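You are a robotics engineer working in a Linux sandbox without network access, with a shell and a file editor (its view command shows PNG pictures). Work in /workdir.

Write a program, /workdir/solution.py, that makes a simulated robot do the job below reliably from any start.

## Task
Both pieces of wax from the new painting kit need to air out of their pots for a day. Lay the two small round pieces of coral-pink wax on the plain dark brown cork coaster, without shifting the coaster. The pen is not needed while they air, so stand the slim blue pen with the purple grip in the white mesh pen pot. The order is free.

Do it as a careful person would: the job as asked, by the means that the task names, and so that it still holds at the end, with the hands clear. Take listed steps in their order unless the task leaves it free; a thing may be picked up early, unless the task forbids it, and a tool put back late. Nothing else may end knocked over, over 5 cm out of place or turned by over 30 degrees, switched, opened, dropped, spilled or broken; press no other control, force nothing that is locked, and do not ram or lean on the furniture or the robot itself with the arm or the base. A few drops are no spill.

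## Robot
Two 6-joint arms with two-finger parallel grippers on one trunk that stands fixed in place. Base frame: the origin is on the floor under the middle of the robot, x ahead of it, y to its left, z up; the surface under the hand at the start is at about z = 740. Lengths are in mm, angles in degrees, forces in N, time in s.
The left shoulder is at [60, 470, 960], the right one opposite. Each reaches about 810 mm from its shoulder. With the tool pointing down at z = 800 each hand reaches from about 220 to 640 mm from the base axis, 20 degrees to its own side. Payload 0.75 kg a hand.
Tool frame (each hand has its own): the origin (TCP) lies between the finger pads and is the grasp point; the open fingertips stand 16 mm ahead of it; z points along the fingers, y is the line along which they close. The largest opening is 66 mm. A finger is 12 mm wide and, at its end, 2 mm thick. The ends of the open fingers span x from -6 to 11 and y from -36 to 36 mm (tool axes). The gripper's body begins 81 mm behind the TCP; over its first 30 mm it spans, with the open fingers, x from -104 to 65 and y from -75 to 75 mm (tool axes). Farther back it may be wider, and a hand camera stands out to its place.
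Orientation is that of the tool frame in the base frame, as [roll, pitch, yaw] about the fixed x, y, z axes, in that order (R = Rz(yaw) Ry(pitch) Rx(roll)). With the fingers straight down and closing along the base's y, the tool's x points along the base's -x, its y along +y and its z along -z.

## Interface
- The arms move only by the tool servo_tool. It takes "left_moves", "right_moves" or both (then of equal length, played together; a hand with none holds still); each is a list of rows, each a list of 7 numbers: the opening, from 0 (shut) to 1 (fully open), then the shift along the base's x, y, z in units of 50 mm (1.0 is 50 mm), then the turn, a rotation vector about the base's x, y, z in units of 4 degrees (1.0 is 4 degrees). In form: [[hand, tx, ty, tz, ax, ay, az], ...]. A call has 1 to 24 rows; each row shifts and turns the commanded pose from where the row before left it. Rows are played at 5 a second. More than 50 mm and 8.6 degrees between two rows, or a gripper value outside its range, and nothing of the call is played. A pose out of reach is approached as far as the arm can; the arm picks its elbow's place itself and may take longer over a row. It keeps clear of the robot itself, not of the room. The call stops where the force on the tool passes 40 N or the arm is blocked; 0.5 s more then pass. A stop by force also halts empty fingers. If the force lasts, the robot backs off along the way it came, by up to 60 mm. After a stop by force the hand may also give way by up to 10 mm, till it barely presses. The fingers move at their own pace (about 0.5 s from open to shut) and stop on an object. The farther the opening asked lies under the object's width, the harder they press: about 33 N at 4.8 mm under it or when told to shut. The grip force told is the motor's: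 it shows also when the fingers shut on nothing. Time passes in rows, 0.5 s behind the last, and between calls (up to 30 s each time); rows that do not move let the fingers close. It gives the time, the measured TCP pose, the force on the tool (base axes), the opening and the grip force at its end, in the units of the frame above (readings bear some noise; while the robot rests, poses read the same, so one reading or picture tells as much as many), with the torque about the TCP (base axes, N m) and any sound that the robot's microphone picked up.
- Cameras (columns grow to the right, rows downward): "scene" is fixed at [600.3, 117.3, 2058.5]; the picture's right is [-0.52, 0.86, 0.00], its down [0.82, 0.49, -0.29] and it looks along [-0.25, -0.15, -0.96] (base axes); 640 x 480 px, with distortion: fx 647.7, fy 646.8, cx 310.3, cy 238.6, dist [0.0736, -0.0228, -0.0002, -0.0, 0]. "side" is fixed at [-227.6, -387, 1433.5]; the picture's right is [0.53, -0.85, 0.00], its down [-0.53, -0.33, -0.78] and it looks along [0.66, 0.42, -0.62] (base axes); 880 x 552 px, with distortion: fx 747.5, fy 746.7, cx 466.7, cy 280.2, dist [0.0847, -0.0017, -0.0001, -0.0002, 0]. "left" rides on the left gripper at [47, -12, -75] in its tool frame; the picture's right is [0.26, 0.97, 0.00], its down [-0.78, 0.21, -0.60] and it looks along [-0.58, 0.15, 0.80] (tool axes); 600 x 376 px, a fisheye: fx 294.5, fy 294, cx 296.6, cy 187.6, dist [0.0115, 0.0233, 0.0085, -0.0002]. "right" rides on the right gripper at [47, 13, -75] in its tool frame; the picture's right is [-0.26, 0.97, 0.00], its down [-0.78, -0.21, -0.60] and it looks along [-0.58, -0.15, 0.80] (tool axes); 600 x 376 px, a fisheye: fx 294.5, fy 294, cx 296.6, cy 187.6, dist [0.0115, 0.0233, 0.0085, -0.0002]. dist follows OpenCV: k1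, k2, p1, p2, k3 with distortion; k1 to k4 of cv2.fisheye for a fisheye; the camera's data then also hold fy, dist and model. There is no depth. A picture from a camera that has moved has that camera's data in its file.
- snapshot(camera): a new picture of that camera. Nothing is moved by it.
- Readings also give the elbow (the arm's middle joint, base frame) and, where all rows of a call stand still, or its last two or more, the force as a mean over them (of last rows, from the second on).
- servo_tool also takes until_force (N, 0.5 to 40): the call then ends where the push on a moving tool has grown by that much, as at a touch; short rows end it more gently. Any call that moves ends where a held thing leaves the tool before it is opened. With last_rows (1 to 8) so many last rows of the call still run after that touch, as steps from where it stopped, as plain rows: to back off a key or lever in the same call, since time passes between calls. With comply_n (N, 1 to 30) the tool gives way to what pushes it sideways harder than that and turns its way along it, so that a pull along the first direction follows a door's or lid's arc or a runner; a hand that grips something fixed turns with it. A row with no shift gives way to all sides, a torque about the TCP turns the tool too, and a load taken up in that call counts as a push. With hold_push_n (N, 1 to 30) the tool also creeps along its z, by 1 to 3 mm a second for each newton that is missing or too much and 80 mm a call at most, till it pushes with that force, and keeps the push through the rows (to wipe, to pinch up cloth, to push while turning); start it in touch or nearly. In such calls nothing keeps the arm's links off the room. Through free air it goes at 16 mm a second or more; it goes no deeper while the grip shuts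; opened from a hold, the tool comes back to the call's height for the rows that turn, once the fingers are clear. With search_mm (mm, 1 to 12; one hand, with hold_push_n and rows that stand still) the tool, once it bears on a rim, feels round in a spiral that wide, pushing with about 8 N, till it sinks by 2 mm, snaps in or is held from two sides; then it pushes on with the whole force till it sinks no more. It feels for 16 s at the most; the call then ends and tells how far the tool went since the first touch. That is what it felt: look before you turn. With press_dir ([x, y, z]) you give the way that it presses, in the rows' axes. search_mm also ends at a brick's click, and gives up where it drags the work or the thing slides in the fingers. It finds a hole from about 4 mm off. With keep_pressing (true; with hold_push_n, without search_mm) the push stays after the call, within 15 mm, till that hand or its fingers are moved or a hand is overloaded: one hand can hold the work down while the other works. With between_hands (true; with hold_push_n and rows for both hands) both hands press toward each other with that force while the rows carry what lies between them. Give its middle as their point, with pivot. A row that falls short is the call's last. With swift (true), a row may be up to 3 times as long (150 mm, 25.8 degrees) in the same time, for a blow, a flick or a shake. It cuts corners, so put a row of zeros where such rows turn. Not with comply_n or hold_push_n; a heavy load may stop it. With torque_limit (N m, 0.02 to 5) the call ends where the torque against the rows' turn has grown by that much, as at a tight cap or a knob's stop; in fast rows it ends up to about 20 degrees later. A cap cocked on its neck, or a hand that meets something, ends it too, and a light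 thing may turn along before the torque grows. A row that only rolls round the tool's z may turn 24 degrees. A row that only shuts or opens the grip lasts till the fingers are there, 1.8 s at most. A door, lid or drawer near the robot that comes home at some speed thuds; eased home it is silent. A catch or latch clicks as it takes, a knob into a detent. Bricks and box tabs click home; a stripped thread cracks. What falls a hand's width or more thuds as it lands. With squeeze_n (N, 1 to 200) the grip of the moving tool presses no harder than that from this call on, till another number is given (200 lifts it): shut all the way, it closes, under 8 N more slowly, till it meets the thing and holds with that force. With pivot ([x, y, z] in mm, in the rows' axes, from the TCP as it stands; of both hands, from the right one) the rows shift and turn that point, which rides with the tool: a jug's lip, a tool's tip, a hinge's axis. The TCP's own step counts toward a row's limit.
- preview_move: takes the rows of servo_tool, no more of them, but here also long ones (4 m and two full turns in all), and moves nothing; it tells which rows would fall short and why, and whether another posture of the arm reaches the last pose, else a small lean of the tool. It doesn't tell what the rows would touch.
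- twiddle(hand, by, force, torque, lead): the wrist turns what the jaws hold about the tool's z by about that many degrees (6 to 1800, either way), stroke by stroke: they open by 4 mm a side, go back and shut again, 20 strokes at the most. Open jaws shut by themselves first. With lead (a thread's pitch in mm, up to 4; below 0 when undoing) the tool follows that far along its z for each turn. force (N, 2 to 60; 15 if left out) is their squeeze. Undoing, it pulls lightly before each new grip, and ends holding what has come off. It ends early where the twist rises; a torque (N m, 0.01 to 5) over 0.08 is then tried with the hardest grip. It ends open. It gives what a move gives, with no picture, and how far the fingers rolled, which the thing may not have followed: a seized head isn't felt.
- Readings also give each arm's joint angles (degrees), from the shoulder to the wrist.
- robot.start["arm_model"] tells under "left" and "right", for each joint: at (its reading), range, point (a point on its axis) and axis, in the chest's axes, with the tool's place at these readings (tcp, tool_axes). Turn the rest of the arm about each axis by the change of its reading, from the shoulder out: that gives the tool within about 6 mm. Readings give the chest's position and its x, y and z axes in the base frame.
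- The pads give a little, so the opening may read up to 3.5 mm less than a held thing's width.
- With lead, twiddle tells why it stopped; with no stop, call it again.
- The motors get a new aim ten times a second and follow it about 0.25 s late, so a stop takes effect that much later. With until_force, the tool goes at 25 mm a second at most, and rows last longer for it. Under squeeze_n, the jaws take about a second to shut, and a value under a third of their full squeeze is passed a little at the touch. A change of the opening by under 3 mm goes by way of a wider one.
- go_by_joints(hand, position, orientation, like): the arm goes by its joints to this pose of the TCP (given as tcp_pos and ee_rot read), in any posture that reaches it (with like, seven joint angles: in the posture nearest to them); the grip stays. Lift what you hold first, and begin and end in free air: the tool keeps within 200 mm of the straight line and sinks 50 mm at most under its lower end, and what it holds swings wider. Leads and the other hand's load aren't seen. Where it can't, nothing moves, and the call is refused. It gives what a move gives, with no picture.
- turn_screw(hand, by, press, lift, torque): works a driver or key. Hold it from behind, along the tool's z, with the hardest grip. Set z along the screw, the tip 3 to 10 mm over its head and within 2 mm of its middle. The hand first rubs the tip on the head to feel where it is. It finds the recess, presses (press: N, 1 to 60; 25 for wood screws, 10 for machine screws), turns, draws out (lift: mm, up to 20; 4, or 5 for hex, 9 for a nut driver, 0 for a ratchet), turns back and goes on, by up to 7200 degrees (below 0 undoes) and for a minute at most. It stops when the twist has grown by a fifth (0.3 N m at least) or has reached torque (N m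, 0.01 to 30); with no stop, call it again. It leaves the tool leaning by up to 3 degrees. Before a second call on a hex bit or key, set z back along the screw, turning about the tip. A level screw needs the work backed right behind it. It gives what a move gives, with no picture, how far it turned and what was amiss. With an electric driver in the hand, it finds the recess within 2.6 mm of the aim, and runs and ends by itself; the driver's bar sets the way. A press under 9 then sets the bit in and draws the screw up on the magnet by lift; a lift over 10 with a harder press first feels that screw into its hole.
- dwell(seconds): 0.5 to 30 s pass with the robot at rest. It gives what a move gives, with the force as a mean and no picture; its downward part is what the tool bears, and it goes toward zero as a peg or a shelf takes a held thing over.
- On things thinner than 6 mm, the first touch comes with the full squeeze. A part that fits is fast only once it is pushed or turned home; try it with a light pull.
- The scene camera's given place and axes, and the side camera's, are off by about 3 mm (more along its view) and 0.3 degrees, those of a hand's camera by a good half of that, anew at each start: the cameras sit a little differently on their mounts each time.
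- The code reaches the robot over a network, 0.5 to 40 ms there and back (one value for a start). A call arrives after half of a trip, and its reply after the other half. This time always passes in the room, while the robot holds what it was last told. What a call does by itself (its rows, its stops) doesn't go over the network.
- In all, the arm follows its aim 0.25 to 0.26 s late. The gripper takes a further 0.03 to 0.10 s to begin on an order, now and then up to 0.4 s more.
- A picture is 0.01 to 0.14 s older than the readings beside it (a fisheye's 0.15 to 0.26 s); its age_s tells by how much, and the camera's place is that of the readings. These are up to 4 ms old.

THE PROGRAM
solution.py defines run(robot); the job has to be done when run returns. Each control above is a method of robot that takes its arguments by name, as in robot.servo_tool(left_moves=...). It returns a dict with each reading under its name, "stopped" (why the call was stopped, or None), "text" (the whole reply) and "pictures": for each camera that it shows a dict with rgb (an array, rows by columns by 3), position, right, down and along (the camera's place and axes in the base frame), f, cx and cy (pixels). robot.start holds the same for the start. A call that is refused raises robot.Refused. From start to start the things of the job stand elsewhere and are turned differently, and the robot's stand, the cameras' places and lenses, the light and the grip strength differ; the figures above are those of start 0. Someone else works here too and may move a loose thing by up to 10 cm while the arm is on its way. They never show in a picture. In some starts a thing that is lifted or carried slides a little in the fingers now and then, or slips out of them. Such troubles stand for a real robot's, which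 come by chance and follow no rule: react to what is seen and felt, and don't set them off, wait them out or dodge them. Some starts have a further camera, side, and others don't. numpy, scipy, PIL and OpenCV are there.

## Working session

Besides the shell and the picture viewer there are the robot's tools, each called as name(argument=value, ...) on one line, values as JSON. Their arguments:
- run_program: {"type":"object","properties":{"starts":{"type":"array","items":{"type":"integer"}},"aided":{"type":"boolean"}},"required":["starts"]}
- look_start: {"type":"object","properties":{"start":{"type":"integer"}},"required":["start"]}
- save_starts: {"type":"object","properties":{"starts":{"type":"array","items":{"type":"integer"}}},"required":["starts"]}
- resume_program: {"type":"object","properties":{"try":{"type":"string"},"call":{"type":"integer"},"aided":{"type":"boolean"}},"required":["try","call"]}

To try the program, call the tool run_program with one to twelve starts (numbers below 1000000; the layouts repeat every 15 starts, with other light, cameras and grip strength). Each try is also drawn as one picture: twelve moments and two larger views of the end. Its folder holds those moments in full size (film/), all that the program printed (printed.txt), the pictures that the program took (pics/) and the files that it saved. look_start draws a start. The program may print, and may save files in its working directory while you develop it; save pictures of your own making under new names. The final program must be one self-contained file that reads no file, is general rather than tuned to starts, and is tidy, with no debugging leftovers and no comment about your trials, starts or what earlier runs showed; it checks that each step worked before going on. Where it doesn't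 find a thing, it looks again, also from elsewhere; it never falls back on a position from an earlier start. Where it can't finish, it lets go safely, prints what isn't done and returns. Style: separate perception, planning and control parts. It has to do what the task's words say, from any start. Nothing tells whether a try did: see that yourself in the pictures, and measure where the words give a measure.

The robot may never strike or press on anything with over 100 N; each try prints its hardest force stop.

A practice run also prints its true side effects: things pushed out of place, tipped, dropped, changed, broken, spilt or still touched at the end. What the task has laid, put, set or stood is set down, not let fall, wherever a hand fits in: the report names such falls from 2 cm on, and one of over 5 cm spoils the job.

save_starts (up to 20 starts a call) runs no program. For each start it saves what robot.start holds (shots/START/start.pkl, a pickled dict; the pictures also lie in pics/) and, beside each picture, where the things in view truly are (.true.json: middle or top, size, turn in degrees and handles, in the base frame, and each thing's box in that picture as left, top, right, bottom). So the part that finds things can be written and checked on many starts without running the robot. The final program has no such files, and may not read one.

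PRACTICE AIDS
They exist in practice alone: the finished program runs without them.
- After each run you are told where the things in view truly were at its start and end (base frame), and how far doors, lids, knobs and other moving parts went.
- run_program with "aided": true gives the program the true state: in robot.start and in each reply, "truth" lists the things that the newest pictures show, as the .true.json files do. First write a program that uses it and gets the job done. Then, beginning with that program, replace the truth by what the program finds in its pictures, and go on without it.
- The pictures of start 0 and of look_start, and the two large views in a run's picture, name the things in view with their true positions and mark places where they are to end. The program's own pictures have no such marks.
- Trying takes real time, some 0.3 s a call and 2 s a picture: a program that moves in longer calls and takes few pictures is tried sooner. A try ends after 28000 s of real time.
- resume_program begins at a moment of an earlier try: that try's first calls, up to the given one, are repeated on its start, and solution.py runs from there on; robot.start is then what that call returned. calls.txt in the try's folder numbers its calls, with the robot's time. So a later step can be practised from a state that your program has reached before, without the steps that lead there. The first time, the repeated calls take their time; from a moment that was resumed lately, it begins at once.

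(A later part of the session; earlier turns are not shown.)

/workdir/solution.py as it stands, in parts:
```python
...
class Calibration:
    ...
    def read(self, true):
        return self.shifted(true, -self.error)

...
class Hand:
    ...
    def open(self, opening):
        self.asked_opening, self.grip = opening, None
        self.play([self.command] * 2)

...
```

View /workdir/v/a.png

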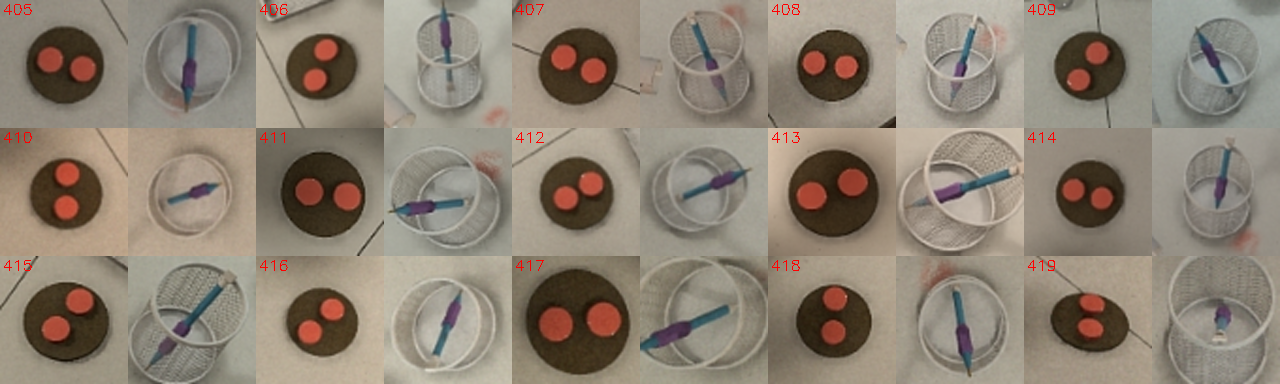

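```bash
cd /workdir && md5sum solution.py && wc -l solution.py && python3 -c "import ast;ast.parse(open('solution.py').read());print('parses')" && grep -nE "open\(|truth|imwrite|\.save\(|pickle|np\.load" solution.py
```

```text
db99b5ce53ea8dfc0313ec8ea3809414  solution.py
1322 solution.py
parses
1054:    def open(self, opening):
1064:        self.open(self.grip.release)
1079:            self.open(grip.opening)
1168:    hand.open(grip.opening)
1281:            hand.open(hand.grip.release)
```

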